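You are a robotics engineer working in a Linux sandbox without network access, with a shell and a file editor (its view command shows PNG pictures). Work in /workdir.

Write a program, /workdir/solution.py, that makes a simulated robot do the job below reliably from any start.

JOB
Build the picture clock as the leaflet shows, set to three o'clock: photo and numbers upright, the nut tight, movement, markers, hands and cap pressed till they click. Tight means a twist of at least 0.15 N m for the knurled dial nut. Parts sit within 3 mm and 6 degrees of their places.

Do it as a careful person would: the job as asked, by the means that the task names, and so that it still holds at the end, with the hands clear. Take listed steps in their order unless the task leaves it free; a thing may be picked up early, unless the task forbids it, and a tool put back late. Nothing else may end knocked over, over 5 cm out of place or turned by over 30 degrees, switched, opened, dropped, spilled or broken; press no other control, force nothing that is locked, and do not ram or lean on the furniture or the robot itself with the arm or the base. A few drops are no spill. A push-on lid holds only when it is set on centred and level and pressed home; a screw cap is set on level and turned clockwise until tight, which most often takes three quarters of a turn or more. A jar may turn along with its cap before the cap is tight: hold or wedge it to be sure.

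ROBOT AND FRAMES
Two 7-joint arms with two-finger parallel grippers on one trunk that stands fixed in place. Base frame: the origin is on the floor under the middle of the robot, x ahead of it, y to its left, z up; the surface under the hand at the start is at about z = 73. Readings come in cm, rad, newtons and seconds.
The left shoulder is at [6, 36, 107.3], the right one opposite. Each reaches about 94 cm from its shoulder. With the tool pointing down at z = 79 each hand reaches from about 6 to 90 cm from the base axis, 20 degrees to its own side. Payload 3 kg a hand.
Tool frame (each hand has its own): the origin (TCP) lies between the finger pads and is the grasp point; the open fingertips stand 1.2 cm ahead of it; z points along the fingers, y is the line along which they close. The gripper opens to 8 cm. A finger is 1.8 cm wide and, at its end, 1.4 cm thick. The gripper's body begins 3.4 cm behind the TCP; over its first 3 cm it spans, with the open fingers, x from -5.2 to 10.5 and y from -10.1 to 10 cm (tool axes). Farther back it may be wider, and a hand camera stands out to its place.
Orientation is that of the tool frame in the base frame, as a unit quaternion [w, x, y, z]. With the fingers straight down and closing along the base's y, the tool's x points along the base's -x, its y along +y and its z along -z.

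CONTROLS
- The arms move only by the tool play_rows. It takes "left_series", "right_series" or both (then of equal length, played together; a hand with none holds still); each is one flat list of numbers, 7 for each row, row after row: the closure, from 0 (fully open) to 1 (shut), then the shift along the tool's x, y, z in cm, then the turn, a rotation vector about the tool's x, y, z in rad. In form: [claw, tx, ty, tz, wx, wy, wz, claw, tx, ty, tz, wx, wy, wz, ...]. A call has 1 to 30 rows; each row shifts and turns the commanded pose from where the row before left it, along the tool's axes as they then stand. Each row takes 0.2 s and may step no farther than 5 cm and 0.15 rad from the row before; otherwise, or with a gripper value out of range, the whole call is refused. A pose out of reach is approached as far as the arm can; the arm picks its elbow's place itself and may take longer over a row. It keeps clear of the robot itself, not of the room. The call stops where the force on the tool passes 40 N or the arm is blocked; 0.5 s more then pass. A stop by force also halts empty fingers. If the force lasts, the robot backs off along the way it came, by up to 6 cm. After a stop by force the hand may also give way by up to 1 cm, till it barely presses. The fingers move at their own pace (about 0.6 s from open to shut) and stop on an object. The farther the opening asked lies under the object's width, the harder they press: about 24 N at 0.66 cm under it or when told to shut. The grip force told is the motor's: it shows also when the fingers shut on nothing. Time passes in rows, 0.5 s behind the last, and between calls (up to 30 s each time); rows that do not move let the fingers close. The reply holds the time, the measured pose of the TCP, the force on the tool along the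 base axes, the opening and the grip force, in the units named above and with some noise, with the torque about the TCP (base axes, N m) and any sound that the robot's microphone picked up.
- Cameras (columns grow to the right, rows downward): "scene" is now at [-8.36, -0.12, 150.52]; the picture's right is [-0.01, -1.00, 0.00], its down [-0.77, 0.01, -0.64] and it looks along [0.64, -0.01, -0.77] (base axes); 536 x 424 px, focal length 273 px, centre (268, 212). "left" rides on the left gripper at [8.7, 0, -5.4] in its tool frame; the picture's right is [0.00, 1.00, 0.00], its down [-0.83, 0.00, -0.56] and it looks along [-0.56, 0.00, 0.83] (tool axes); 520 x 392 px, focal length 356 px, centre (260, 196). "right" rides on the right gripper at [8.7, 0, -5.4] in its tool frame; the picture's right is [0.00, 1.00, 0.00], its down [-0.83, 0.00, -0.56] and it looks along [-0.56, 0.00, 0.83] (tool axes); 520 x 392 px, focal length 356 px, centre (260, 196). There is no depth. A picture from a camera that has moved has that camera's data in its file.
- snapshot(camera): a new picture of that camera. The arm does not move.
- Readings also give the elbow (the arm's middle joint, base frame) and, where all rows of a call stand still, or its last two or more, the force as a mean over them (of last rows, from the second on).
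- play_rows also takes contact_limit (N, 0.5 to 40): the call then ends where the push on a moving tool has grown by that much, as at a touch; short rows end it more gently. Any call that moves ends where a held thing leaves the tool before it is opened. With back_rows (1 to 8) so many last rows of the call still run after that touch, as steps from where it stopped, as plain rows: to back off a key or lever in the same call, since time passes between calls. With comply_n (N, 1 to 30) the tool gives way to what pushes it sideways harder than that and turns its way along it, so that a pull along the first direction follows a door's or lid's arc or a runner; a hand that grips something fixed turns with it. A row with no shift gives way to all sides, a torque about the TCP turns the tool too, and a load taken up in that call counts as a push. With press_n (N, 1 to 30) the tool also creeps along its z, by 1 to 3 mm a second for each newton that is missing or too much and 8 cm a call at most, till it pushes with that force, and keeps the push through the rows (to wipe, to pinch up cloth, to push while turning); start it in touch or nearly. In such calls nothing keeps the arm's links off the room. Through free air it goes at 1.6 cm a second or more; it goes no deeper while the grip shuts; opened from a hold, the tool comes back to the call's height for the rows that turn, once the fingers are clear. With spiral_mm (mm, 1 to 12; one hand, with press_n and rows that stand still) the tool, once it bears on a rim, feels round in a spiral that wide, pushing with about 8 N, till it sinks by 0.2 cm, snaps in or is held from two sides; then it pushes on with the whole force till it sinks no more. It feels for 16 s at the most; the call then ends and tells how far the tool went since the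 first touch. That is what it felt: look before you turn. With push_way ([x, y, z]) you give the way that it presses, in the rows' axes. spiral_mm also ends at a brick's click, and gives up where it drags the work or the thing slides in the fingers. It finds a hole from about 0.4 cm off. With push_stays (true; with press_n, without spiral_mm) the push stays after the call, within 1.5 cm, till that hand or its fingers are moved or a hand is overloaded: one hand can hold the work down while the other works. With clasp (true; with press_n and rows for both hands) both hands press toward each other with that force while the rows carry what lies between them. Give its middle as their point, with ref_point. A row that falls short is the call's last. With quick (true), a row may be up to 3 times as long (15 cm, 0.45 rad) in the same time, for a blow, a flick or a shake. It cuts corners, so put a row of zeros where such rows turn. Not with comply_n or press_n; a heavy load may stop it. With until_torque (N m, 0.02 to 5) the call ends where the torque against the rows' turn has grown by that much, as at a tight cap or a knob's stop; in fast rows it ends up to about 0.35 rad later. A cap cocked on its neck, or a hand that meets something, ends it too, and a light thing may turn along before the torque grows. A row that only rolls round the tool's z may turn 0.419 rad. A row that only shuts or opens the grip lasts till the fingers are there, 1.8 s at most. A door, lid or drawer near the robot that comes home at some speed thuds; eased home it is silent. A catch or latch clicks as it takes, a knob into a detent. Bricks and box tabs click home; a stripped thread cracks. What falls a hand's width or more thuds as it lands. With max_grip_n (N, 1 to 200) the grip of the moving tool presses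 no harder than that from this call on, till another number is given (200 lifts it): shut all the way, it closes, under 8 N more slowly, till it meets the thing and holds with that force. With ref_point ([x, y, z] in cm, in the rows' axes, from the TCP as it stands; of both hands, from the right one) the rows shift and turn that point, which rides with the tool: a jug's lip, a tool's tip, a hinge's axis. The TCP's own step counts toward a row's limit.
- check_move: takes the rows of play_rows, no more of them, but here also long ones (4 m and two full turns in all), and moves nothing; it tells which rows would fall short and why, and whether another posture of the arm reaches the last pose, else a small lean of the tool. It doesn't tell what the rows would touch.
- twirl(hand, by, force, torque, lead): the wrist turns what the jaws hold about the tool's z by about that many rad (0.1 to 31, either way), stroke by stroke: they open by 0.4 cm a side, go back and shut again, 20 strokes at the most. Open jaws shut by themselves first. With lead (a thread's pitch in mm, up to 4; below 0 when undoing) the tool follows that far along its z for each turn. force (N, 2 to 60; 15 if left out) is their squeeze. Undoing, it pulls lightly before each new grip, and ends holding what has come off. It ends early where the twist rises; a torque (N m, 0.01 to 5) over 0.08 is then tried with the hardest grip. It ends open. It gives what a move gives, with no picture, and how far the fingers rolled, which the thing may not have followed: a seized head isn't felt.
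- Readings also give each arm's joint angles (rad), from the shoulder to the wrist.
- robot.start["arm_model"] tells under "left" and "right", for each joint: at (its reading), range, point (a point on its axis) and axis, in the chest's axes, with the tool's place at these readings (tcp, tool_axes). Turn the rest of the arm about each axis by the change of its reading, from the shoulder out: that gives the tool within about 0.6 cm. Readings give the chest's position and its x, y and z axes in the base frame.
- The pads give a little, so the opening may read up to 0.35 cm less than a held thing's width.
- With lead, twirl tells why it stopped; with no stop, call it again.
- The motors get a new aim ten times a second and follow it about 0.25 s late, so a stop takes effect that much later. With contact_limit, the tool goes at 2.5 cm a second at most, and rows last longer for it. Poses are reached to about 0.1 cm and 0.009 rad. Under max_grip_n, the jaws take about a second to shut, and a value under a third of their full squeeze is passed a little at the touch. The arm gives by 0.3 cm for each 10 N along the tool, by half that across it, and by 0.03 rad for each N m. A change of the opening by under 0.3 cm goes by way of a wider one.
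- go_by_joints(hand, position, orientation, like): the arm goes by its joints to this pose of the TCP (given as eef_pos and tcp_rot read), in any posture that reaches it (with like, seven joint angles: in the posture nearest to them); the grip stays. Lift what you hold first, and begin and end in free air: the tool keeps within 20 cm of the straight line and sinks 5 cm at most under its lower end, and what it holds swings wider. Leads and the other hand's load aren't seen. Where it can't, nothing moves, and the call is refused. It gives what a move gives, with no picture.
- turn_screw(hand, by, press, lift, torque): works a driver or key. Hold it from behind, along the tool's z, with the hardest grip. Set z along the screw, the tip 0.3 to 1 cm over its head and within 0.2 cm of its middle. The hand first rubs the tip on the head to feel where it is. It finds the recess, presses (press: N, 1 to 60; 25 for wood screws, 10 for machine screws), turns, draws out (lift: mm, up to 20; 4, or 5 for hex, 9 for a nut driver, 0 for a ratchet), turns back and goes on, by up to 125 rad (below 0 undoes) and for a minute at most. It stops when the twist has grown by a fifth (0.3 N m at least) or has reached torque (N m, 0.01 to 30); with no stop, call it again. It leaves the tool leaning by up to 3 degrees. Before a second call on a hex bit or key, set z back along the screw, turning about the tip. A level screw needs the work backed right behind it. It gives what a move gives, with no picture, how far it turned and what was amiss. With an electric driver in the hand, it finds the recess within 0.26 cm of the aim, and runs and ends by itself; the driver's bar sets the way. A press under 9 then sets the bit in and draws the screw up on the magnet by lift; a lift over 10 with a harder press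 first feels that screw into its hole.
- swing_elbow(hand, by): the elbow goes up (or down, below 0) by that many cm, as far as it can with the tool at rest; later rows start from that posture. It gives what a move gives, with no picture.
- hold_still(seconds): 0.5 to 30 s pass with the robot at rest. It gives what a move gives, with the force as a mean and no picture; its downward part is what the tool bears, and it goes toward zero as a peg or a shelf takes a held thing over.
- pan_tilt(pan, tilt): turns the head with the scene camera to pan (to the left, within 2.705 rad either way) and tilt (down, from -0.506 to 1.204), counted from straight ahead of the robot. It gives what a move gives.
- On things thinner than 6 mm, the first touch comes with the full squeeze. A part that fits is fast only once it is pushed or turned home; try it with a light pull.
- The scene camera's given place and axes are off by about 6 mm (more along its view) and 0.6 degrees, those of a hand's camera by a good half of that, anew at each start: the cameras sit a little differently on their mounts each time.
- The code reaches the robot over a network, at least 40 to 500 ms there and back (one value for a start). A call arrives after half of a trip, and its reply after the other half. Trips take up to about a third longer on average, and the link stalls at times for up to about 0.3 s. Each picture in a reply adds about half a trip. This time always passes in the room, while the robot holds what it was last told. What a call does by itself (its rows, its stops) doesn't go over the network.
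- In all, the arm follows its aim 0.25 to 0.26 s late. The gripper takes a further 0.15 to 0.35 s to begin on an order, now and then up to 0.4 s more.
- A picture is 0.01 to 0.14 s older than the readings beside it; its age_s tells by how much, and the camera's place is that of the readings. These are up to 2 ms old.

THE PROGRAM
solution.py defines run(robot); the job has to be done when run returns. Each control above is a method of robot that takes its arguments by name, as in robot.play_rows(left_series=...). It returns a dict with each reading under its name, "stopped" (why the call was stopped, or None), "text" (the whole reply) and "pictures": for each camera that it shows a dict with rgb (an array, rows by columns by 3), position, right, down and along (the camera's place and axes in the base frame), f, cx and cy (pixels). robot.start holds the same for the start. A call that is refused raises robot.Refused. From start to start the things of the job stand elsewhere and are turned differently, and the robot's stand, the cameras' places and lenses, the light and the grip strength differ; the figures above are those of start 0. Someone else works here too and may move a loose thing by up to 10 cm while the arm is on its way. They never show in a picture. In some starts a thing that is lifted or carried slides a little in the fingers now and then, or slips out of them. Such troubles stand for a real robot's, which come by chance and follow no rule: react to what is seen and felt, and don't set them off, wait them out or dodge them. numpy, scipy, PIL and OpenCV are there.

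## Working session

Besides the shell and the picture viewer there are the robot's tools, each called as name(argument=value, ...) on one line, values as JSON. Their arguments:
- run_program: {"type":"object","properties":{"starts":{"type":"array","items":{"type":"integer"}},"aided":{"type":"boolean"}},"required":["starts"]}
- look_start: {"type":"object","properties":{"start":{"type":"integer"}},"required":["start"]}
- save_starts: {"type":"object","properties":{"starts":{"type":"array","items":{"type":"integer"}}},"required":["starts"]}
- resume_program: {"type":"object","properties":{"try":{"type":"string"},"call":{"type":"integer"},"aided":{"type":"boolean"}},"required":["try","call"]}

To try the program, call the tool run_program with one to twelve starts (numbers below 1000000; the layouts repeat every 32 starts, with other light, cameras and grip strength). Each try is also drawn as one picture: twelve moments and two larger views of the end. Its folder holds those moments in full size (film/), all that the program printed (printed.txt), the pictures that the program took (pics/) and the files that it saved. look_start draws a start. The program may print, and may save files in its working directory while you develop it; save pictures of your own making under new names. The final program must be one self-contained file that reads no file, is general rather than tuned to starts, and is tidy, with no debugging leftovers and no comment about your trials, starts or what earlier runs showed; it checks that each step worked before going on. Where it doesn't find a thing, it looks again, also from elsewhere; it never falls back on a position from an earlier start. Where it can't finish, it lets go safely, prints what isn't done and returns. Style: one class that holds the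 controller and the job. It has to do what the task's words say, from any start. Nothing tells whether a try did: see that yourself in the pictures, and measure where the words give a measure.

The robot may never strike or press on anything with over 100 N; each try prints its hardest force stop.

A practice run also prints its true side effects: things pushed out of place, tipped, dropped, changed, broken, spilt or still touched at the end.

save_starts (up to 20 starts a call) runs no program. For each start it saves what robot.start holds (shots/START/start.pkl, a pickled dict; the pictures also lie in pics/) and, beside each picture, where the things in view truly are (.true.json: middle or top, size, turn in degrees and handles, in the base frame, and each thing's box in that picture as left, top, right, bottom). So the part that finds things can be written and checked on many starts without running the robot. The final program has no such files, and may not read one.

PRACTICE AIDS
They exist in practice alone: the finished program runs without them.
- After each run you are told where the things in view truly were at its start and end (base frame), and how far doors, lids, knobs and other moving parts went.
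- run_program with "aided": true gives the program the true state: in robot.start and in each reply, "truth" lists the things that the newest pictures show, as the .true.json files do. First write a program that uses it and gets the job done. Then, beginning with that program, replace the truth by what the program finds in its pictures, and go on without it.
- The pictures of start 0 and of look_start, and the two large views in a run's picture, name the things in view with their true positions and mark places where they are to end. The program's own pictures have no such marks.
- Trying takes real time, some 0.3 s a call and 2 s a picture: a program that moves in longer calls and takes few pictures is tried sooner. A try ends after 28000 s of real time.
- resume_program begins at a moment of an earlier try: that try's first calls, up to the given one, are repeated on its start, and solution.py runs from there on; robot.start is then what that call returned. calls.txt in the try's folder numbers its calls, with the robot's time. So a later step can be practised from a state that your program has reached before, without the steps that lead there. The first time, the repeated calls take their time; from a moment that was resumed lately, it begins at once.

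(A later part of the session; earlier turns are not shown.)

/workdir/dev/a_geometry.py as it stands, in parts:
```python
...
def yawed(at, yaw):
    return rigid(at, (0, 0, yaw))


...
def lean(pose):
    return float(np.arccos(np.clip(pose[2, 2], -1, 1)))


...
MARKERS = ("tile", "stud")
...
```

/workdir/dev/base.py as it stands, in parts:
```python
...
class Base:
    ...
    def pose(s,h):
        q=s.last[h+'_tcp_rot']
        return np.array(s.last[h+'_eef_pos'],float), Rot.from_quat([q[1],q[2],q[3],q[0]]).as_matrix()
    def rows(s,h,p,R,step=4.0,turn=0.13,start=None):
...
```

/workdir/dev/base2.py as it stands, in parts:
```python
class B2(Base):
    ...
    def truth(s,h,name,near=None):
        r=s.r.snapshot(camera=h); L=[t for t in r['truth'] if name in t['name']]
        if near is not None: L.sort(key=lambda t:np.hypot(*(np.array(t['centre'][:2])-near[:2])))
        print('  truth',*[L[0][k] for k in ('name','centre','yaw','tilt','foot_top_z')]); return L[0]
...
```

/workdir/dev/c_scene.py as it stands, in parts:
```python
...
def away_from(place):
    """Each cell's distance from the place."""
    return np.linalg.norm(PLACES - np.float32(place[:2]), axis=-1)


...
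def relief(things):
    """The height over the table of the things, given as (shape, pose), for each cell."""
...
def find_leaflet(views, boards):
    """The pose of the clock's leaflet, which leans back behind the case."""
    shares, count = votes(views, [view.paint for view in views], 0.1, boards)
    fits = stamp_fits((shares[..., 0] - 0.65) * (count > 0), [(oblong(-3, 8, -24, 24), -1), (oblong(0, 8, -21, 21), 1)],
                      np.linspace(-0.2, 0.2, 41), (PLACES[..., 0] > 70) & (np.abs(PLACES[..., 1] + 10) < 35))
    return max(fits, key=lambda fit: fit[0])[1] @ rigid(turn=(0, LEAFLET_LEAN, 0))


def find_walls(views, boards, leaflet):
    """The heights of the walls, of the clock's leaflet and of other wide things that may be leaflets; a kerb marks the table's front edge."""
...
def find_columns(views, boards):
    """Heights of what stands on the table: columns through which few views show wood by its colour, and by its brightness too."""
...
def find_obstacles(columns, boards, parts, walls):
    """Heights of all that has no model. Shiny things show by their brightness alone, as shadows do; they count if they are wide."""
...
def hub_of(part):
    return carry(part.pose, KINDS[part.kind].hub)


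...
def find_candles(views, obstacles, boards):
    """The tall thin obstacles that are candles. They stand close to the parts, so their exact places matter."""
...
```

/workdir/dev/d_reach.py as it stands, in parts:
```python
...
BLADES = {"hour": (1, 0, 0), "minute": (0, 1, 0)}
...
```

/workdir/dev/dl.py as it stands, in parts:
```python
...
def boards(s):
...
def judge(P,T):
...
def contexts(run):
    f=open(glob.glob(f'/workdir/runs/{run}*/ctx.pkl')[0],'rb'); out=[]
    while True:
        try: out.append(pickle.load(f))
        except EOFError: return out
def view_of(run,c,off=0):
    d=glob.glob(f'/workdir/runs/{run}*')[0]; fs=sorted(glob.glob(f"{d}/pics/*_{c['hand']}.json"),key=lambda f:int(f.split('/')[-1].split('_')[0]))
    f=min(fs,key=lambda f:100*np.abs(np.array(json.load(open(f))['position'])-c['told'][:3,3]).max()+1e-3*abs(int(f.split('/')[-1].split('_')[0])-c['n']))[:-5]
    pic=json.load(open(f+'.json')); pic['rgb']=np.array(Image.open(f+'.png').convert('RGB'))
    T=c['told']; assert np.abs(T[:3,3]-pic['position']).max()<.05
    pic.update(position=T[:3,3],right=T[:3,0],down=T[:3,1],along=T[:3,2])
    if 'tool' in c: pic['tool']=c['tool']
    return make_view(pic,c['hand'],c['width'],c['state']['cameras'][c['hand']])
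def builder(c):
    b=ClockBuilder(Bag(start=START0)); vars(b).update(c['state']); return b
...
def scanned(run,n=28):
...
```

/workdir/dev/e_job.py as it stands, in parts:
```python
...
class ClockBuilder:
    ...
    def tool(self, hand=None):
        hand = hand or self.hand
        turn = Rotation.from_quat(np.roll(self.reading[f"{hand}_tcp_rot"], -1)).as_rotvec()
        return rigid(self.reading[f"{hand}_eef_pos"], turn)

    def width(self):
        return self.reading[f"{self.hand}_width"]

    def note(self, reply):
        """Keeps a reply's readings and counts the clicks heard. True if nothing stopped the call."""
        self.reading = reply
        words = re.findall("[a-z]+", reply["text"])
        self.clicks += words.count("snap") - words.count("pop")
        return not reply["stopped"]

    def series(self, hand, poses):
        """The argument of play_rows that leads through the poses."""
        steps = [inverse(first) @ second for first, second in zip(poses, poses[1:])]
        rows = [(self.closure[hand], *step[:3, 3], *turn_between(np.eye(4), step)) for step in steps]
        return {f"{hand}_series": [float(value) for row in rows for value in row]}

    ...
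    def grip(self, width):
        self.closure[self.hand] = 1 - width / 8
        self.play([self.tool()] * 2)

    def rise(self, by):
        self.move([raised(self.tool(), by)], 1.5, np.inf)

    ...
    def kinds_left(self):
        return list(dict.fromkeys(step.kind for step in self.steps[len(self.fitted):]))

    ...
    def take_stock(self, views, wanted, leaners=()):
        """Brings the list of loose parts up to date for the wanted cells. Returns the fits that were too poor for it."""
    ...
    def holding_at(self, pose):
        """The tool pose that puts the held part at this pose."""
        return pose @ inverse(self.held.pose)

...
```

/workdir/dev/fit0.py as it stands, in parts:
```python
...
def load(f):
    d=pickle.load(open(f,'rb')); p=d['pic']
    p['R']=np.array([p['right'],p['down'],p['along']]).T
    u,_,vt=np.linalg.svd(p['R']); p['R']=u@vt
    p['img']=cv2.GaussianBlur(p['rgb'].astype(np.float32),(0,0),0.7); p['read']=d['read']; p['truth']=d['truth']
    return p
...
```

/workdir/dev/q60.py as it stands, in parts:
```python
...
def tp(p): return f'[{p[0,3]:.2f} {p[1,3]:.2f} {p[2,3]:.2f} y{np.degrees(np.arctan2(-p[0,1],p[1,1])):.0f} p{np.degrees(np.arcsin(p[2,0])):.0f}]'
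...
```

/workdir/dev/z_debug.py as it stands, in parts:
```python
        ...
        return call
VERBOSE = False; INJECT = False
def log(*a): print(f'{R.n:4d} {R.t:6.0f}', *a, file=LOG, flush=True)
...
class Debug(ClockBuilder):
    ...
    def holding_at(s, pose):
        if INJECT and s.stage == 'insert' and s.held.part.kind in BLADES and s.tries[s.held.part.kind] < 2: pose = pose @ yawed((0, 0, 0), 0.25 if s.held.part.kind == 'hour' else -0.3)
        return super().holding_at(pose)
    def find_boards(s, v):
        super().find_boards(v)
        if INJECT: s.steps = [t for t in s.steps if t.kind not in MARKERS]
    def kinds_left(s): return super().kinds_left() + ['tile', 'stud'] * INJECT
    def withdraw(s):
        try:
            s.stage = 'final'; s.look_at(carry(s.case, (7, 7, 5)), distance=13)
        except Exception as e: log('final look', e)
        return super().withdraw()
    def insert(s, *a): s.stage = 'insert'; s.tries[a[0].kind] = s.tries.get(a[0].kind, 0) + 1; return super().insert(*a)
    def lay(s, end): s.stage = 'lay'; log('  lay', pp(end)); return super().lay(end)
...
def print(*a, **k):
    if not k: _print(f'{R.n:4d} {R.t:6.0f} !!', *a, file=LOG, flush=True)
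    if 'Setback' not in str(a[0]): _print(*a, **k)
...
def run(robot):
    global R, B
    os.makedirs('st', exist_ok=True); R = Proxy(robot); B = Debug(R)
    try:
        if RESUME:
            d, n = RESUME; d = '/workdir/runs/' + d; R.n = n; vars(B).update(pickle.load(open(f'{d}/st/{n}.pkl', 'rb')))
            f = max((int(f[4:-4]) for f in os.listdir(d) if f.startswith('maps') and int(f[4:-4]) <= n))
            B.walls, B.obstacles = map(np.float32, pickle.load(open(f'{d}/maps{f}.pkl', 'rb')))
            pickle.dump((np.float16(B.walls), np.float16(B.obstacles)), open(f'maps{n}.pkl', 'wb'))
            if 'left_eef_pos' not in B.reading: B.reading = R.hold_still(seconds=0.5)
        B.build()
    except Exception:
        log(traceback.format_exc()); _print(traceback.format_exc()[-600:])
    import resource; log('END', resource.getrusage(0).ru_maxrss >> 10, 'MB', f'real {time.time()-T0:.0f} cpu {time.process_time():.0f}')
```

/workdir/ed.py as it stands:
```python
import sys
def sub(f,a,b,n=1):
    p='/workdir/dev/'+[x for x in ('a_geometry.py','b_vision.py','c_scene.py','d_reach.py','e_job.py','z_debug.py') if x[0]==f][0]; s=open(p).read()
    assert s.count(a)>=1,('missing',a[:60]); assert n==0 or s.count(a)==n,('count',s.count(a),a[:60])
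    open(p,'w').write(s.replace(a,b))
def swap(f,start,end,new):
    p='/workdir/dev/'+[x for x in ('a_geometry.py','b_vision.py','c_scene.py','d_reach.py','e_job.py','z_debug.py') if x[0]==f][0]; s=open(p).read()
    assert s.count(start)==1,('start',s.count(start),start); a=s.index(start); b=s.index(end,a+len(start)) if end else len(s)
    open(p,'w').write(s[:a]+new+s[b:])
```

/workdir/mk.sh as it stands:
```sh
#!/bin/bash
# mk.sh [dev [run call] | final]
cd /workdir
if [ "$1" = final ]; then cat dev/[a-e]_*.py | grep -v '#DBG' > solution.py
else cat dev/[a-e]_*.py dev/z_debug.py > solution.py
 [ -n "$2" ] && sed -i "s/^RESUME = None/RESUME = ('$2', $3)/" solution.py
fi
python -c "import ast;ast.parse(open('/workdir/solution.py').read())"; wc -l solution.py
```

```bash
cd /workdir; cat > dev/q39.py <<'E'
exec(open('/workdir/dev/dl.py').read())
np.set_printoptions(legacy='1.25',precision=2)
for run in sys.argv[1:]:
    s=int(run.split('start')[1])
    V,b=scanned(run); f=open(f'/workdir/runs/{run}/truth.pkl','rb'); T={}
    while True:
        try: n,ts=pickle.load(f)
        except EOFError: break
        if n>44: break
        for t in ts: T[(t['name'],tuple(t['centre']))]=t
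    T=list(T.values())
    b.leaflet=find_leaflet(V,b.boards()); b.walls=find_walls(V,b.boards(),b.leaflet); columns=find_columns(V,b.boards())
    C=list(find_candles(V,find_obstacles(columns,b.boards(),[],b.walls),b.boards())); b.loose=list(C); t=time.process_time()
    rid=b.take_stock(V,relief(b.boards()[:1])==0); t=time.process_time()-t; b.obstacles=find_obstacles(columns,b.boards(),b.loose,b.walls)
    b.loose=[p for p in b.loose if p.kind!='candle']
    for p in b.loose: p.views=0
    print(run,s%32,f'cpu {t:.0f}','riddles',[(p.kind,*np.round(hub_of(p)[:2]),round(p.merit,2)) for p in rid]); judge(b.loose,T); sys.stdout.flush()
E
cat > dev/q62.py <<'E'
exec(open('/workdir/dev/dl.py').read())
np.set_printoptions(legacy='1.25',precision=2)
run=sys.argv[1]; C=[c for c in contexts(run) if int(sys.argv[2])<=c['n']<=int(sys.argv[3]) and c['stage']=='search']
for c0,c1 in zip(C[::2],C[1::2]):
    b=builder(c1); b.walls,b.obstacles=map(np.float32,pickle.load(open(sorted(glob.glob(f'/workdir/runs/{run}/maps*.pkl'))[0],'rb')))
    V=[view_of(run,c0),view_of(run,c1)]; v=V[0]; place=v.eye+v.pose[:3,2]*27; old=list(b.loose); t=time.process_time()
    rid=b.take_stock(V,away_from(place)<16,[sys.argv[4]])
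    print(c0['n'],place,f'{time.process_time()-t:.0f}s',[(p.kind,hub_of(p),round(np.degrees(lean(p.pose))),round(p.merit,2)) for p in b.loose if not any(p is o for o in old)],'riddles',[(p.kind,hub_of(p),round(p.merit,2)) for p in rid],flush=True)
E
(timeout 560 python dev/q39.py 037_start166 037_start162 037_start164 037_start167 037_start168 037_start171 > v/o0.txt 2>&1 &) ; timeout 200 python dev/q62.py 037_start163 650 730 hour; timeout 340 python dev/q39.py 037_start176 037_start178 037_start193 037_start163; cat v/o0.txt
```

```text
656 [ 67.96 -32.49  73.96] 29s [('hour', array([ 67.08, -44.51,  73.4 ]), 0, 0.76)] riddles [('hour', array([ 68.16, -21.87,  76.1 ]), 0.29), ('hour', array([ 68.17, -21.74,  76.1 ]), 0.28)]
676 [ 68.29 -28.51  73.93] 41s [('hour', array([ 67.08, -41.3 ,  73.9 ]), 90, 0.7)] riddles [('minute', array([ 73.93, -12.6 ,  76.6 ]), 0.38), ('hour', array([ 67.56, -11.77,  78.15]), 0.39), ('minute', array([ 68.18, -23.27,  76.1 ]), 0.27), ('hour', array([ 68.51, -14.86,  76.1 ]), 0.28), ('minute', array([ 68.32, -12.77,  76.6 ]), 0.3), ('hour', array([ 74.65, -18.14,  77.  ]), 0.27)]
682 [ 67.01 -44.68  73.79] 7s [('hour', array([ 67.1 , -41.33,  73.9 ]), 90, 0.53)] riddles []
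694 [ 50.63 -58.64  73.71] 2s [('cap', array([ 50.82, -58.65,  73.5 ]), 0, 0.5)] riddles []
702 [ 74.19 -67.3   73.44] 1s [] riddles []
708 [ 34.15 -61.6   73.76] 1s [] riddles []
718 [ 90.51 -66.96  73.59] 1s [] riddles []
726 [ 79.8  -18.63  73.54] 21s [] riddles [('hour', array([ 68.02, -11.88,  76.21]), 0.25), ('hour', array([ 68.67, -22.  ,  76.57]), 0.21)]
037_start176 16 cpu 41 riddles [('hour', 21.0, -19.0, 0.2), ('nut', 52.0, 25.0, 0.21), ('nut', 51.0, 65.0, 0.35)]
   BAD photo [74.8, -58.3, 73.7] 0 -> photo 0 0.32 0 0.75 0 
   extra []
   good 17 [0.48 0.56 0.56 0.6 ] err 0.2
037_start178 18 cpu 45 riddles [('minute', 61.0, 42.0, 0.31), ('minute', 21.0, -24.0, 0.26), ('tile', 21.0, -21.0, 0.22), ('minute', 21.0, -21.0, 0.25), ('minute', 80.0, 43.0, 0.35), ('nut', 52.0, 20.0, 0.25), ('nut', 52.0, 60.0, 0.27)]
   BAD movement [57.1, -61.4, 76.1] 0 -> movement 0 0.48 -90 0.47 0 
   extra []
   good 17 [0.61 0.61 0.64 0.65] err 0.1
037_start193 1 cpu 46 riddles [('movement', 24.0, -18.0, 0.1), ('movement', 24.0, -53.0, 0.26), ('movement', 24.0, -49.0, 0.35), ('minute', 25.0, -14.0, 0.28), ('minute', 25.0, -14.0, 0.32), ('hour', 24.0, -26.0, 0.03)]
   extra [('movement', 0, 24, -47, 0.4)]
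   good 18 [0.53 0.55 0.57 0.61] err 0.14
037_start163 3 cpu 69 riddles [('movement', 91.0, 45.0, 0.16), ('movement', 23.0, -53.0, 0.24), ('movement', 24.0, -7.0, 0.24), ('minute', 89.0, -77.0, 0.33), ('minute', 92.0, 45.0, 0.34), ('minute', 95.0, 44.0, 0.29), ('minute', 86.0, -15.0, 0.32), ('minute', 86.0, -13.0, 0.34), ('minute', 86.0, -19.0, 0.34), ('minute', 86.0, -10.0, 0.31), ('minute', 86.0, -12.0, 0.34), ('minute', 85.0, -78.0, 0.34), ('minute', 22.0, -14.0, 0.23), ('minute', 86.0, -16.0, 0.33), ('minute', 86.0, -18.0, 0.35), ('minute', 86.0, -21.0, 0.31), ('hour', 67.0, 47.0, 0.23), ('minute', 86.0, -9.0, 0.32), ('minute', 86.0, -18.0, 0.35), ('minute', 86.0, -16.0, 0.33), ('tile', 22.0, -13.0, 0.14), ('nut', 57.0, 66.0, 0.32)]
   BAD cap [50.9, -58.6, 73.6] 0 -> stud 180 0.1 0 0.41 0 
   extra [('movement', 0, 24, -48, 0.46)]
   good 17 [0.53 0.56 0.58 0.6 ] err 0.16
037_start166 6 cpu 62 riddles [('minute', 80.0, -9.0, 0.33), ('minute', 80.0, 52.0, 0.33), ('nut', 52.0, 29.0, 0.22)]
   extra []
   good 18 [0.55 0.56 0.56 0.59] err 0.14
037_start162 2 cpu 48 riddles [('movement', 24.0, -12.0, 0.33), ('hour', 21.0, -13.0, 0.22), ('hour', 26.0, -10.0, 0.21)]
   extra []
   good 18 [0.55 0.57 0.58 0.6 ] err 0.18
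037_start164 4 cpu 62 riddles [('minute', 78.0, -11.0, 0.34), ('hour', 61.0, 62.0, 0.29), ('tile', 68.0, 62.0, 0.31), ('minute', 78.0, -7.0, 0.34), ('minute', 78.0, -4.0, 0.36), ('minute', 79.0, -2.0, 0.36), ('minute', 78.0, -4.0, 0.36), ('minute', 79.0, -2.0, 0.35), ('minute', 21.0, -20.0, 0.23), ('minute', 78.0, -6.0, 0.34), ('minute', 79.0, -1.0, 0.35)]
   extra [('movement', 0, 82, -9, 0.37), ('minute', 90, 78, -11, 0.37)]
   good 18 [0.54 0.56 0.6  0.6 ] err 0.09
037_start167 7 cpu 48 riddles [('movement', 24.0, -55.0, 0.24), ('movement', 24.0, -53.0, 0.3), ('movement', 24.0, -53.0, 0.31), ('minute', 26.0, -26.0, 0.21), ('minute', 26.0, -25.0, 0.22), ('minute', 26.0, -24.0, 0.2), ('minute', 26.0, -26.0, 0.21), ('hour', 22.0, -13.0, 0.27), ('minute', 25.0, -13.0, 0.3), ('minute', 25.0, -13.0, 0.3)]
   BAD cap [80.0, -36.0, 73.6] 0 -> stud 180 0.02 0 0.58 0 
   extra [('movement', 0, 24, -47, 0.47)]
   good 17 [0.59 0.64 0.65 0.66] err 0.12
037_start168 8 cpu 53 riddles [('movement', 98.0, -17.0, 0.34), ('minute', 26.0, -23.0, 0.24), ('hour', 26.0, -22.0, 0.2), ('minute', 26.0, -19.0, 0.21), ('hour', 95.0, -19.0, 0.28), ('minute', 26.0, -13.0, 0.29), ('hour', 26.0, -11.0, 0.25), ('tile', 85.0, 59.0, 0.33), ('tile', 85.0, 59.0, 0.33), ('minute', 85.0, 62.0, 0.34), ('minute', 26.0, -23.0, 0.24), ('nut', 57.0, 39.0, 0.3)]
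   BAD cap [79.1, -17.3, 73.6] 0 -> stud 180 0.12 0 0.48 0 
   extra []
   good 17 [0.47 0.51 0.55 0.59] err 0.16
```

```bash
cd /workdir; cat dev/q56.py | head -30; cat lg.sh; python - <<'E'
from ed import *
sub('z','''        if INJECT and s.stage == 'insert' and s.held.part.kind in BLADES and s.tries[s.held.part.kind] < 2: pose = pose @ yawed((0, 0, 0), 0.25 if s.held.part.kind == 'hour' else -0.3)
        return super().holding_at(pose)
''','''        return super().holding_at(pose)
    dropped = set()
    def play(s, poses, **o):
        if INJECT and s.held and s.stage == 'insert' and not o and s.held.part.kind not in s.dropped:
            s.dropped.add(s.held.part.kind)
            if RNG.random() < 0.8:
                k = int(min(len(poses) - 4, 26) * RNG.random() ** 1.5); rows = s.series(s.hand, poses[:k + 4]); name, = rows
                for i in range(k, k + 3): rows[name][7 * i] = 1 - (s.width() + 1.5) / 8
                s.note(R.play_rows(**rows)); log('  INJECT drop', s.held.part.kind, k, len(poses), tp(s.tool())); s.rise(0.01); s.grip(0)
        return super().play(poses, **o)
''')
sub('z',"if t.kind not in MARKERS]","if t.kind not in MARKERS or t.name in ('tile 9', 'stud 1')]")
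sub('z',"    global R, B\n","    global R, B, RNG\n    RNG = np.random.default_rng(int(abs(robot.start['left_eef_pos'][0] * 1e4 + robot.start['right_eef_pos'][1] * 100)))\n")
sub('z',"INJECT = False","INJECT = True")
sub('z',"super().kinds_left() + ['tile', 'stud'] * INJECT","list(dict.fromkeys(super().kinds_left() + ['tile', 'stud'] * INJECT))")
E
./mk.sh dev
```

```text
import pickle,glob,re,numpy as np
KW={'movement':'movement','photo':'photo','nut':'dial nut','tile':'tile','stud':'stud','hour':'hour hand','minute':'minute','cap':'center cap'}
nruns=0
for d in sorted(glob.glob('runs/0[123]*')):
    try: L=open(d+'/log.txt').read().split('\n'); f=open(d+'/truth.pkl','rb')
    except: continue
    T=[]
    while True:
        try: T.append(pickle.load(f))
        except EOFError: break
    nruns+=1
    for i,l in enumerate(L):
        if 'slipped out' in l:
            n=int(l.split()[0]); ch=[x for x in L[:i] if ' choose ' in x][-1]; kind=re.search(r'choose ([a-z]+)',ch)[1]
            p0=np.array(list(map(float,re.search(r'\[(\S+) (\S+) ',ch).groups())))
            pk=[int(x.split()[0]) for x in L[:i] if 'picked' in x or 'inspect' in x][-1]
            before=[t['centre'] for m,ts in T if m<pk for t in ts if KW.get(kind,'zz') in t['name']]
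            aft=[t for m,ts in T if n<m<n+12 for t in ts if KW.get(kind,'zz') in t['name'] and (not before or np.abs(np.array(before)-t['centre']).max(1).min()>.05)]
            pos=re.search(r'pos \[([^]]*)\]',L[i-1])
            print(d[5:],n,n-pk,kind,p0,'->',(aft[-1]['centre'],aft[-1].get('tilt')) if aft else None,'stop',pos and pos[1])
print(nruns)
L () 
{ 
    grep -v '^ *[0-9]* *[0-9]*     [a-z]*[0-9]*\[' runs/$1/log.txt | sed 's/stopped in row \([0-9]*\) ([a-z]* hand): /row \1 /; s/the force on the tool changed by as much as was asked.*pose[a-z ]*/TOUCH/; s/the force on the tool passed its limit at 40 N.*/FORCE40/' | cut -c1-${2:-200}
}
S(){ L $1 ${2:-175} | grep -v "contact_limit': [45]} .*w [0-9.]* $" | grep -v 'go_by_joints.*w [0-9.]* $' | sed 's/TRUE [a-z ]*/T /; s/play_rows //; s/contact_limit/cl/; s/it sank and bears again.*heard/SANK/; s/it sank and bears again.*/SANK/; s/ 73.00 / /'; }
2095 solution.py
```

run_program(starts=[200,201,202,203,204,205,206,207,209,210], aided=true)

```text
start 200: the program ran to its end; ended at 1486 s after 963 calls; force stops 0; side effects: none; picture: runs/038_start200/film.png
truly, at the start (base frame, cm): square clock case middle [69.3, -3.0, 74.8], turned -90.0 degrees; lake photo dial middle [69.6, -27.6, 73.7], turned -29.0 degrees; clock movement middle [86.4, -36.9, 76.1], turned -166.0 degrees; knurled dial nut middle [66.4, -39.6, 73.4], turned -76.0 degrees; number twelve tile middle [52.1, 3.4, 73.8], turned 160.0 degrees; number three tile middle [75.6, 28.6, 73.9], turned -113.0 degrees; number six tile middle [52.7, 24.7, 73.8], turned -88.0 degrees; number nine tile middle [78.1, 18.2, 73.8], turned 99.0 degrees; round hour stud middle [77.9, 10.3, 73.8], turned -93.0 degrees; round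 hour stud middle [46.8, 7.4, 73.8], turned 41.0 degrees; round hour stud middle [81.1, 28.9, 73.8], turned 25.0 degrees; round hour stud middle [61.3, 35.1, 73.8], turned 54.0 degrees; round hour stud middle [54.0, 14.3, 73.8], turned -91.0 degrees; round hour stud middle [48.7, 17.7, 73.8], turned 40.0 degrees; round hour stud middle [85.5, 33.6, 73.8], turned 127.0 degrees; round hour stud middle [70.3, 39.5, 73.8], turned -150.0 degrees
truly, at the end (base frame, cm): square clock case middle [68.6, -2.8, 74.8], turned -96.0 degrees; lake photo dial middle [45.1, -3.2, 73.7], turned -90.0 degrees; clock movement middle [66.7, -2.6, 76.7], turned -96.0 degrees; knurled dial nut middle [66.4, -39.6, 73.4], turned -76.0 degrees; number twelve tile middle [52.1, 3.5, 73.8], turned 156.0 degrees; number six tile middle [52.7, 24.7, 73.8], turned -88.0 degrees; number nine tile middle [78.1, 18.2, 73.8], turned 99.0 degrees; short hour hand middle [47.2, -14.2, 73.4], turned -142.0 degrees; long minute hand middle [48.4, -33.1, 73.4], turned -123.0 degrees; domed center cap middle [79.1, -17.3, 73.6], turned 150.0 degrees; candle cup middle [57.0, 39.5, 74.7], turned -90.0 degrees; round foot middle [57.0, 47.5, 73.9], turned -90.0 degrees; short candle middle [66.0, 39.5, 77.4], turned -90.0 degrees; finial foot middle [57.0, 55.5, 73.9], turned -90.0 degrees; drip pan middle [66.0, 47.5, 73.5], turned -90.0 degrees
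Gave up on photo: it failed too often. Not done: photo, nut, tile 9, stud 1, hour hand, minute hand, cap.

start 201: the program ran to its end; ended at 923 s after 448 calls; force stops 0; side effects: none; picture: runs/038_start201/film.png
truly, at the start (base frame, cm): square clock case middle [69.3, -13.0, 74.8], turned -90.0 degrees; lake photo dial middle [71.6, -54.8, 73.7], turned -33.0 degrees; clock movement middle [59.0, -49.8, 76.1], turned 6.0 degrees; knurled dial nut middle [74.4, -42.9, 73.4], turned 48.0 degrees; number twelve tile middle [54.3, 23.2, 73.8], turned -157.0 degrees; number three tile middle [79.1, 5.2, 73.8], turned -153.0 degrees; number six tile middle [81.4, 0.0, 73.8], turned 174.0 degrees; number nine tile middle [49.1, -14.1, 73.8], turned -89.0 degrees; round hour stud middle [83.2, 26.4, 73.8], turned 22.0 degrees; round hour stud middle [65.0, 25.9, 73.8], turned -165.0 degrees; round hour stud middle [45.3, -18.7, 73.8], turned 69.0 degrees; round hour stud middle [81.3, 18.8, 73.8], turned 27.0 degrees; round hour stud middle [48.3, -6.4, 73.8], turned 159.0 degrees; round hour stud middle [52.5, -18.0, 73.8], turned 180.0 degrees; round hour stud middle [73.4, -0.3, 73.8], turned -79.0 degrees; short hour hand middle [91.6, -36.6, 73.4], turned 18.0 degrees
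truly, at the end (base frame, cm): square clock case middle [69.3, -13.0, 74.8], turned -90.0 degrees; lake photo dial middle [71.6, -54.8, 73.7], turned -33.0 degrees; clock movement middle [67.1, -35.1, 74.6], turned 106.0 degrees; knurled dial nut middle [74.4, -42.9, 73.4], turned 48.0 degrees; number twelve tile middle [54.3, 23.2, 73.8], turned -157.0 degrees; number three tile middle [79.1, 5.2, 73.8], turned -153.0 degrees; number six tile middle [81.4, 0.0, 73.8], turned 174.0 degrees; number nine tile middle [49.1, -14.1, 73.8], turned -89.0 degrees; round hour stud middle [45.3, -18.7, 73.8], turned 69.0 degrees; round hour stud middle [48.3, -6.4, 73.8], turned 159.0 degrees; round hour stud middle [38.8, -10.6, 73.8], turned 63.0 degrees; round hour stud middle [52.5, -18.0, 73.8], turned 180.0 degrees; round hour stud middle [73.4, -0.3, 73.8], turned -79.0 degrees; short hour hand middle [91.6, -36.6, 73.4], turned 18.0 degrees; long minute hand middle [54.0, -28.3, 73.4], turned -139.0 degrees; domed center cap middle [72.1, -27.3, 73.6], turned -98.0 degrees
Gave up on movement: its part is not to be found within reach. Not done: movement, photo, nut, tile 9, stud 1, hour hand, minute hand, cap.

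start 202: the program ran to its end; ended at 1353 s after 640 calls; force stops 0; side effects: none; picture: runs/038_start202/film.png
truly, at the start (base frame, cm): square clock case middle [64.3, 7.0, 74.8], turned -90.0 degrees; lake photo dial middle [67.9, -14.1, 73.7], turned 162.0 degrees; clock movement middle [48.3, -21.0, 76.1], turned -30.0 degrees; knurled dial nut middle [37.9, -24.1, 73.4], turned 104.0 degrees; number twelve tile middle [84.6, 31.4, 73.8], turned -20.0 degrees; number three tile middle [60.7, 20.1, 73.9], turned 163.0 degrees; number six tile middle [44.5, 5.2, 73.8], turned 39.0 degrees; number nine tile middle [74.6, 45.4, 73.8], turned 179.0 degrees; round hour stud middle [82.6, 36.6, 73.8], turned 15.0 degrees; round hour stud middle [72.3, 23.5, 73.8], turned 53.0 degrees; round hour stud middle [54.2, 18.4, 73.8], turned 143.0 degrees; round hour stud middle [75.8, 31.7, 73.8], turned 31.0 degrees; short hour hand middle [72.5, -33.1, 73.4], turned 56.0 degrees; long minute hand middle [61.5, -28.2, 73.4], turned 68.0 degrees; domed center cap middle [54.8, -10.0, 73.6], turned -45.0 degrees; short candle middle [61.0, 49.5, 77.4], turned -90.0 degrees
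truly, at the end (base frame, cm): square clock case middle [64.4, 7.0, 74.8], turned -92.0 degrees; lake photo dial middle [63.0, 7.0, 76.0], turned -92.0 degrees; knurled dial nut middle [63.1, 7.0, 77.1], turned -140.0 degrees; number twelve tile middle [84.6, 31.4, 73.8], turned -20.0 degrees; number three tile middle [60.7, 20.1, 73.9], turned 163.0 degrees; number six tile middle [44.5, 5.2, 73.8], turned 39.0 degrees; number nine tile middle [63.3, 14.8, 76.7], turned -92.0 degrees; round hour stud middle [67.3, -0.9, 76.7], turned -7.0 degrees; short hour hand middle [63.0, 5.4, 78.0], turned -92.0 degrees; long minute hand middle [65.7, 7.0, 78.9], turned -91.0 degrees; candle cup middle [52.0, 49.5, 74.7], turned -90.0 degrees; short candle middle [61.0, 49.5, 77.4], turned -90.0 degrees; marker rack middle [61.0, 32.5, 73.8], turned -90.0 degrees; round foot middle [52.0, 57.5, 73.9], turned -90.0 degrees; short candle middle [70.0, 49.5, 77.4], turned -90.0 degrees
The clock is built and set to three o'clock.

start 203: the program ran to its end; ended at 1403 s after 659 calls; force stops 0; side effects: none; picture: runs/038_start203/film.png
truly, at the start (base frame, cm): square clock case middle [68.9, -31.2, 74.8], turned 180.0 degrees; lake photo dial middle [51.1, -63.8, 73.7], turned -126.0 degrees; clock movement middle [73.7, -58.1, 76.1], turned 21.0 degrees; knurled dial nut middle [58.1, -49.5, 73.4], turned 173.0 degrees; number twelve tile middle [52.6, 12.4, 73.8], turned 52.0 degrees; number three tile middle [84.3, -2.0, 73.8], turned 10.0 degrees; number six tile middle [77.7, 8.7, 73.8], turned -104.0 degrees; number nine tile middle [45.9, -12.5, 73.8], turned 5.0 degrees; round hour stud middle [70.3, -13.9, 73.8], turned 65.0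 degrees; round hour stud middle [53.9, -38.4, 73.8], turned -24.0 degrees; round hour stud middle [80.0, 15.5, 73.8], turned 98.0 degrees; round hour stud middle [59.6, -14.7, 73.8], turned 91.0 degrees; round hour stud middle [67.9, -11.8, 73.8], turned -77.0 degrees; short hour hand middle [46.5, -37.8, 73.4], turned 168.0 degrees; long minute hand middle [48.0, -23.1, 73.4], turned -91.0 degrees; domed center cap middle [84.2, -54.4, 73.6], turned -85.0 degrees
truly, at the end (base frame, cm): square clock case middle [68.7, -31.1, 74.8], turned 179.0 degrees; lake photo dial middle [68.8, -29.8, 76.0], turned 179.0 degrees; knurled dial nut middle [68.8, -29.8, 77.1], turned 146.0 degrees; number twelve tile middle [52.6, 12.4, 73.8], turned 52.0 degrees; number three tile middle [84.3, -2.0, 73.8], turned 10.0 degrees; number six tile middle [77.7, 8.7, 73.8], turned -104.0 degrees; number nine tile middle [76.6, -30.0, 76.7], turned 179.0 degrees; round hour stud middle [71.4, -28.6, 76.6], turned -9.0 degrees; round hour stud middle [56.1, -38.3, 73.7], turned -53.0 degrees; round hour stud middle [59.6, -14.7, 73.8], turned 91.0 degrees; round hour stud middle [67.9, -11.8, 73.8], turned -77.0 degrees; round hour stud middle [73.1, -37.7, 76.7], turned -50.0 degrees; short hour hand middle [67.1, -29.8, 78.0], turned 179.0 degrees; long minute hand middle [68.7, -32.5, 78.9], turned 179.0 degrees; domed center cap middle [68.8, -29.8, 79.9], turned -83.0 degrees; finial foot middle [57.0, 35.5, 73.9], turned -90.0 degrees
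The clock is built and set to three o'clock.

start 204: the program ran to its end; ended at 6562 s after 1696 calls; force stops 0; side effects: none; picture: runs/038_start204/film.png
truly, at the start (base frame, cm): square clock case middle [68.4, -15.7, 74.8], turned -90.0 degrees; lake photo dial middle [57.2, -35.2, 73.7], turned -23.0 degrees; clock movement middle [59.5, -48.5, 76.1], turned 129.0 degrees; knurled dial nut middle [75.1, -30.4, 73.4], turned -69.0 degrees; number twelve tile middle [43.9, 10.0, 73.8], turned -117.0 degrees; number three tile middle [46.7, -7.6, 73.8], turned -97.0 degrees; number six tile middle [46.6, -16.1, 73.8], turned -86.0 degrees; number nine tile middle [60.4, 10.2, 74.7], turned -90.0 degrees; round hour stud middle [77.2, 13.3, 73.8], turned 161.0 degrees; round hour stud middle [78.3, 7.2, 73.8], turned -66.0 degrees; round hour stud middle [77.2, -2.6, 73.8], turned 91.0 degrees; round hour stud middle [71.1, 23.2, 73.8], turned 177.0 degrees; round hour stud middle [61.8, 21.9, 73.8], turned 123.0 degrees; round hour stud middle [51.2, -9.2, 73.8], turned 95.0 degrees; round hour stud middle [81.2, -0.2, 73.8], turned -70.0 degrees; short hour hand middle [48.2, -23.3, 73.4], turned -26.0 degrees
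truly, at the end (base frame, cm): square clock case middle [68.5, -17.0, 74.8], turned -91.0 degrees; lake photo dial middle [67.2, -17.0, 76.0], turned -91.0 degrees; clock movement middle [66.5, -16.9, 76.7], turned -91.0 degrees; knurled dial nut middle [67.2, -17.0, 77.1], turned 98.0 degrees; number twelve tile middle [43.9, 10.0, 73.8], turned -117.0 degrees; number three tile middle [46.7, -7.6, 73.8], turned -97.0 degrees; number six tile middle [46.6, -16.1, 73.8], turned -86.0 degrees; number nine tile middle [60.4, 10.2, 74.7], turned -90.0 degrees; round hour stud middle [77.2, 13.3, 73.8], turned 161.0 degrees; round hour stud middle [78.3, 7.2, 73.8], turned -66.0 degrees; round hour stud middle [77.2, -2.6, 73.8], turned 91.0 degrees; round hour stud middle [61.8, 21.9, 73.8], turned 123.0 degrees; round hour stud middle [51.2, -9.2, 73.8], turned 95.0 degrees; round hour stud middle [81.2, -0.2, 73.8], turned -70.0 degrees; short hour hand middle [48.2, -23.3, 73.4], turned -26.0 degrees; long minute hand middle [80.8, -35.7, 73.4], turned -166.0 degrees
Gave up on nut: it failed too often. Not done: nut, tile 9, stud 1, hour hand, minute hand, cap.

start 205: the program ran to its end; ended at 1132 s after 451 calls; force stops 0; side effects: none; picture: runs/038_start205/film.png
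truly, at the start (base frame, cm): square clock case middle [69.3, -18.0, 74.8], turned -90.0 degrees; lake photo dial middle [62.9, -40.5, 73.7], turned -84.0 degrees; clock movement middle [73.7, -56.1, 76.1], turned -113.0 degrees; knurled dial nut middle [53.1, -32.0, 73.4], turned -76.0 degrees; number twelve tile middle [85.9, 4.5, 73.8], turned 140.0 degrees; number three tile middle [41.7, -1.7, 73.8], turned 7.0 degrees; number six tile middle [80.8, -5.1, 73.8], turned 108.0 degrees; number nine tile middle [51.9, -23.7, 73.8], turned -40.0 degrees; round hour stud middle [45.8, -0.7, 73.8], turned 94.0 degrees; round hour stud middle [51.9, 12.9, 73.8], turned -81.0 degrees; round hour stud middle [83.4, 9.7, 73.8], turned -64.0 degrees; round hour stud middle [53.4, -5.2, 73.8], turned 175.0 degrees; round hour stud middle [78.1, 9.3, 73.8], turned 96.0 degrees; round hour stud middle [47.7, 9.1, 73.8], turned -57.0 degrees; round hour stud middle [80.9, -0.5, 73.8], turned 36.0 degrees; round hour stud middle [52.0, -11.2, 73.8], turned -74.0 degrees
truly, at the end (base frame, cm): square clock case middle [69.3, -18.0, 74.8], turned -90.0 degrees; lake photo dial middle [62.9, -40.5, 73.7], turned -84.0 degrees; clock movement middle [67.9, -20.2, 78.3], turned -91.0 degrees; knurled dial nut middle [53.1, -32.0, 73.4], turned -76.0 degrees; number twelve tile middle [85.9, 4.5, 73.8], turned 140.0 degrees; number three tile middle [41.7, -1.7, 73.8], turned 7.0 degrees; number six tile middle [80.8, -5.1, 73.8], turned 108.0 degrees; number nine tile middle [51.9, -23.7, 73.8], turned -40.0 degrees; round hour stud middle [53.4, -5.2, 73.8], turned 175.0 degrees; round hour stud middle [80.9, -0.5, 73.8], turned 36.0 degrees; round hour stud middle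 [52.0, -11.2, 73.8], turned -74.0 degrees; short hour hand middle [59.5, -53.2, 73.4], turned -175.0 degrees; long minute hand middle [78.9, -41.3, 73.4], turned 89.0 degrees; domed center cap middle [53.1, -43.8, 73.6], turned -167.0 degrees; finial foot middle [57.0, 40.5, 73.9], turned -90.0 degrees; round foot middle [57.0, 32.5, 73.9], turned -90.0 degrees
Gave up on movement: its part is not to be found within reach. Not done: movement, photo, nut, tile 9, stud 1, hour hand, minute hand, cap.

start 206: the program ran to its end; ended at 666 s after 301 calls; force stops 0; side effects: none; picture: runs/038_start206/film.png
truly, at the start (base frame, cm): square clock case middle [64.4, -10.1, 74.8], turned -90.0 degrees; lake photo dial middle [61.0, -49.6, 73.7], turned 84.0 degrees; clock movement middle [73.9, -54.3, 76.1], turned -174.0 degrees; knurled dial nut middle [44.8, -38.2, 73.4], turned 55.0 degrees; number twelve tile middle [41.3, -6.5, 73.8], turned -81.0 degrees; number three tile middle [78.2, 17.1, 73.8], turned -174.0 degrees; number six tile middle [44.2, -15.2, 73.8], turned 76.0 degrees; number nine tile middle [80.1, 23.2, 73.8], turned 94.0 degrees; round hour stud middle [66.8, 28.0, 73.7], turned -135.0 degrees; round hour stud middle [49.8, -9.4, 73.8], turned 33.0 degrees; round hour stud middle [73.6, 25.9, 73.8], turned 169.0 degrees; round hour stud middle [72.7, 12.5, 73.8], turned -17.0 degrees; short hour hand middle [92.8, -37.5, 73.4], turned -120.0 degrees; long minute hand middle [83.6, -39.5, 73.4], turned -131.0 degrees; domed center cap middle [66.9, -32.3, 73.6], turned 147.0 degrees; marker rack middle [61.0, 12.5, 73.8], turned -90.0 degrees
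truly, at the end (base frame, cm): square clock case middle [64.3, -10.1, 74.8], turned -90.0 degrees; lake photo dial middle [62.0, -30.1, 74.3], turned 175.0 degrees; clock movement middle [62.3, -10.1, 76.7], turned -90.0 degrees; knurled dial nut middle [44.8, -38.2, 73.4], turned 55.0 degrees; number twelve tile middle [41.3, -6.5, 73.8], turned -81.0 degrees; number three tile middle [78.2, 17.1, 73.8], turned -174.0 degrees; number six tile middle [44.2, -15.2, 73.8], turned 76.0 degrees; number nine tile middle [80.1, 23.2, 73.8], turned 94.0 degrees; round hour stud middle [43.6, -22.4, 73.8], turned -43.0 degrees; round hour stud middle [49.8, -9.4, 73.8], turned 33.0 degrees; short hour hand middle [92.8, -37.5, 73.4], turned -120.0 degrees; long minute hand middle [83.6, -39.5, 73.4], turned -131.0 degrees; round foot middle [52.0, 37.5, 73.9], turned -90.0 degrees; candle cup middle [52.0, 29.5, 74.7], turned -90.0 degrees; finial foot middle [52.0, 45.5, 73.9], turned -90.0 degrees; short candle middle [61.0, 29.5, 77.4], turned -90.0 degrees
Gave up on photo: it failed too often. Not done: photo, nut, tile 9, stud 1, hour hand, minute hand, cap.

start 207: the program ran to its end; ended at 1022 s after 483 calls; force stops 0; side effects: none; picture: runs/038_start207/film.png
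truly, at the start (base frame, cm): square clock case middle [70.3, -22.0, 74.8], turned -89.0 degrees; lake photo dial middle [66.6, -43.8, 73.7], turned -166.0 degrees; clock movement middle [73.6, -59.7, 76.1], turned -87.0 degrees; knurled dial nut middle [77.2, -47.9, 73.4], turned -115.0 degrees; number twelve tile middle [53.8, 6.0, 73.8], turned -44.0 degrees; number three tile middle [75.9, 12.4, 73.8], turned -30.0 degrees; number six tile middle [77.7, -3.6, 73.8], turned -12.0 degrees; number nine tile middle [48.1, 3.0, 73.8], turned 118.0 degrees; round hour stud middle [53.3, -13.8, 73.8], turned -51.0 degrees; round hour stud middle [81.9, 13.7, 73.8], turned 116.0 degrees; round hour stud middle [53.3, -19.1, 73.8], turned -163.0 degrees; round hour stud middle [86.6, 5.8, 73.8], turned -16.0 degrees; round hour stud middle [45.0, -2.9, 73.8], turned 137.0 degrees; round hour stud middle [81.3, 0.9, 73.8], turned 0.0 degrees; round hour stud middle [46.6, -9.4, 73.8], turned 107.0 degrees; round hour stud middle [53.1, -8.7, 73.8], turned 54.0 degrees
truly, at the end (base frame, cm): square clock case middle [69.9, -21.9, 74.8], turned -90.0 degrees; lake photo dial middle [68.6, -21.9, 76.0], turned -90.0 degrees; knurled dial nut middle [68.6, -21.9, 77.1], turned -86.0 degrees; number twelve tile middle [53.8, 6.0, 73.8], turned -44.0 degrees; number three tile middle [75.9, 12.4, 73.8], turned -30.0 degrees; number six tile middle [77.7, -3.6, 73.8], turned -12.0 degrees; number nine tile middle [68.6, -14.1, 76.7], turned -90.0 degrees; round hour stud middle [53.3, -13.8, 73.8], turned -51.0 degrees; round hour stud middle [53.3, -19.1, 73.8], turned -163.0 degrees; round hour stud middle [86.6, 5.8, 73.8], turned -16.0 degrees; round hour stud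 middle [81.3, 0.9, 73.8], turned 0.0 degrees; round hour stud middle [46.6, -9.4, 73.8], turned 107.0 degrees; round hour stud middle [64.2, -29.7, 76.7], turned -33.0 degrees; short hour hand middle [68.6, -23.5, 78.0], turned -90.0 degrees; long minute hand middle [71.3, -21.9, 78.9], turned -89.0 degrees; domed center cap middle [68.6, -21.9, 79.9], turned 55.0 degrees
The clock is built and set to three o'clock.

start 209: the program ran to its end; ended at 965 s after 444 calls; force stops 0; side effects: none; picture: runs/038_start209/film.png
truly, at the start (base frame, cm): square clock case middle [65.0, -2.2, 74.8], turned -90.0 degrees; lake photo dial middle [36.6, -10.9, 73.7], turned -100.0 degrees; clock movement middle [35.2, -31.3, 76.1], turned 73.0 degrees; knurled dial nut middle [63.3, -17.2, 73.4], turned 72.0 degrees; number twelve tile middle [47.6, 1.6, 73.8], turned 72.0 degrees; number three tile middle [68.3, 10.3, 73.9], turned 81.0 degrees; number six tile middle [41.4, 0.9, 73.8], turned -163.0 degrees; number nine tile middle [49.9, 28.7, 73.8], turned 98.0 degrees; round hour stud middle [73.4, 19.4, 73.8], turned -56.0 degrees; round hour stud middle [65.1, 36.5, 73.8], turned 159.0 degrees; round hour stud middle [73.5, 26.8, 73.8], turned 56.0 degrees; round hour stud middle [80.8, 28.5, 73.8], turned -34.0 degrees; round hour stud middle [74.4, 15.7, 73.8], turned -139.0 degrees; short hour hand middle [91.7, -27.8, 73.4], turned -89.0 degrees; long minute hand middle [58.2, -23.7, 73.4], turned 69.0 degrees; domed center cap middle [65.8, -24.2, 73.6], turned 10.0 degrees
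truly, at the end (base frame, cm): square clock case middle [65.0, -2.2, 74.8], turned -90.0 degrees; lake photo dial middle [36.6, -10.9, 73.7], turned -100.0 degrees; clock movement middle [40.8, -14.5, 74.7], turned -100.0 degrees; knurled dial nut middle [63.3, -17.2, 73.4], turned 72.0 degrees; number twelve tile middle [47.6, 1.6, 73.8], turned 72.0 degrees; number six tile middle [41.4, 0.9, 73.8], turned -163.0 degrees; number nine tile middle [49.9, 28.7, 73.8], turned 98.0 degrees; round hour stud middle [47.9, -10.7, 73.8], turned -50.0 degrees; short hour hand middle [91.7, -27.8, 73.4], turned -89.0 degrees; long minute hand middle [58.2, -23.7, 73.4], turned 69.0 degrees; domed center cap middle [65.8, -24.2, 73.6], turned 10.0 degrees; candle cup middle [52.0, 39.5, 74.7], turned -90.0 degrees; short candle middle [61.0, 39.5, 77.4], turned -90.0 degrees; round foot middle [52.0, 47.5, 73.9], turned -90.0 degrees; finial foot middle [52.0, 55.5, 73.9], turned -90.0 degrees; drip pan middle [61.0, 47.5, 73.5], turned -90.0 degrees
Gave up on movement: its part is not to be found within reach. Not done: movement, photo, nut, tile 9, stud 1, hour hand, minute hand, cap.

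start 210: the program ran to its end; ended at 1640 s after 747 calls; force stops 0; side effects: none; picture: runs/038_start210/film.png
truly, at the start (base frame, cm): square clock case middle [66.1, -21.1, 74.8], turned -86.0 degrees; lake photo dial middle [59.0, -44.8, 73.7], turned 180.0 degrees; clock movement middle [57.1, -61.4, 76.1], turned 36.0 degrees; knurled dial nut middle [38.3, -51.7, 73.4], turned -118.0 degrees; number twelve tile middle [76.3, 16.5, 73.8], turned 66.0 degrees; number three tile middle [74.1, 8.9, 73.8], turned 1.0 degrees; number six tile middle [74.1, 3.4, 73.8], turned -31.0 degrees; number nine tile middle [35.4, -7.3, 73.8], turned 37.0 degrees; round hour stud middle [46.9, -12.3, 73.8], turned -146.0 degrees; round hour stud middle [47.7, 9.6, 73.8], turned 150.0 degrees; round hour stud middle [44.3, -22.2, 73.8], turned -58.0 degrees; round hour stud middle [82.0, 8.2, 73.8], turned 140.0 degrees; round hour stud middle [38.3, -17.3, 73.8], turned 145.0 degrees; round hour stud middle [46.6, 5.4, 73.8], turned 2.0 degrees; round hour stud middle [76.4, -5.5, 73.8], turned -62.0 degrees; round hour stud middle [51.3, -13.4, 73.8], turned -45.0 degrees
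truly, at the end (base frame, cm): square clock case middle [65.8, -21.4, 74.8], turned -88.0 degrees; lake photo dial middle [64.5, -21.5, 76.0], turned -88.0 degrees; clock movement middle [63.8, -21.5, 76.7], turned -87.0 degrees; knurled dial nut middle [64.5, -21.4, 77.1], turned -130.0 degrees; number six tile middle [74.1, 3.4, 73.8], turned -31.0 degrees; number nine tile middle [64.2, -13.6, 76.7], turned -87.0 degrees; round hour stud middle [60.3, -29.4, 76.7], turned -174.0 degrees; round hour stud middle [47.7, 9.6, 73.8], turned 150.0 degrees; round hour stud middle [44.3, -22.2, 73.8], turned -58.0 degrees; round hour stud middle [38.3, -17.3, 73.8], turned 145.0 degrees; round hour stud middle [46.6, 5.4, 73.8], turned 2.0 degrees; round hour stud middle [76.4, -5.5, 73.8], turned -62.0 degrees; round hour stud middle [51.3, -13.4, 73.8], turned -45.0 degrees; short hour hand middle [65.0, -23.0, 78.0], turned -70.0 degrees; long minute hand middle [75.6, -55.2, 73.4], turned 79.0 degrees; domed center cap middle [40.5, -31.3, 73.6], turned 4.0 degrees
Gave up on hour hand: its part is not to be found within reach. Not done: hour hand, minute hand, cap.
```

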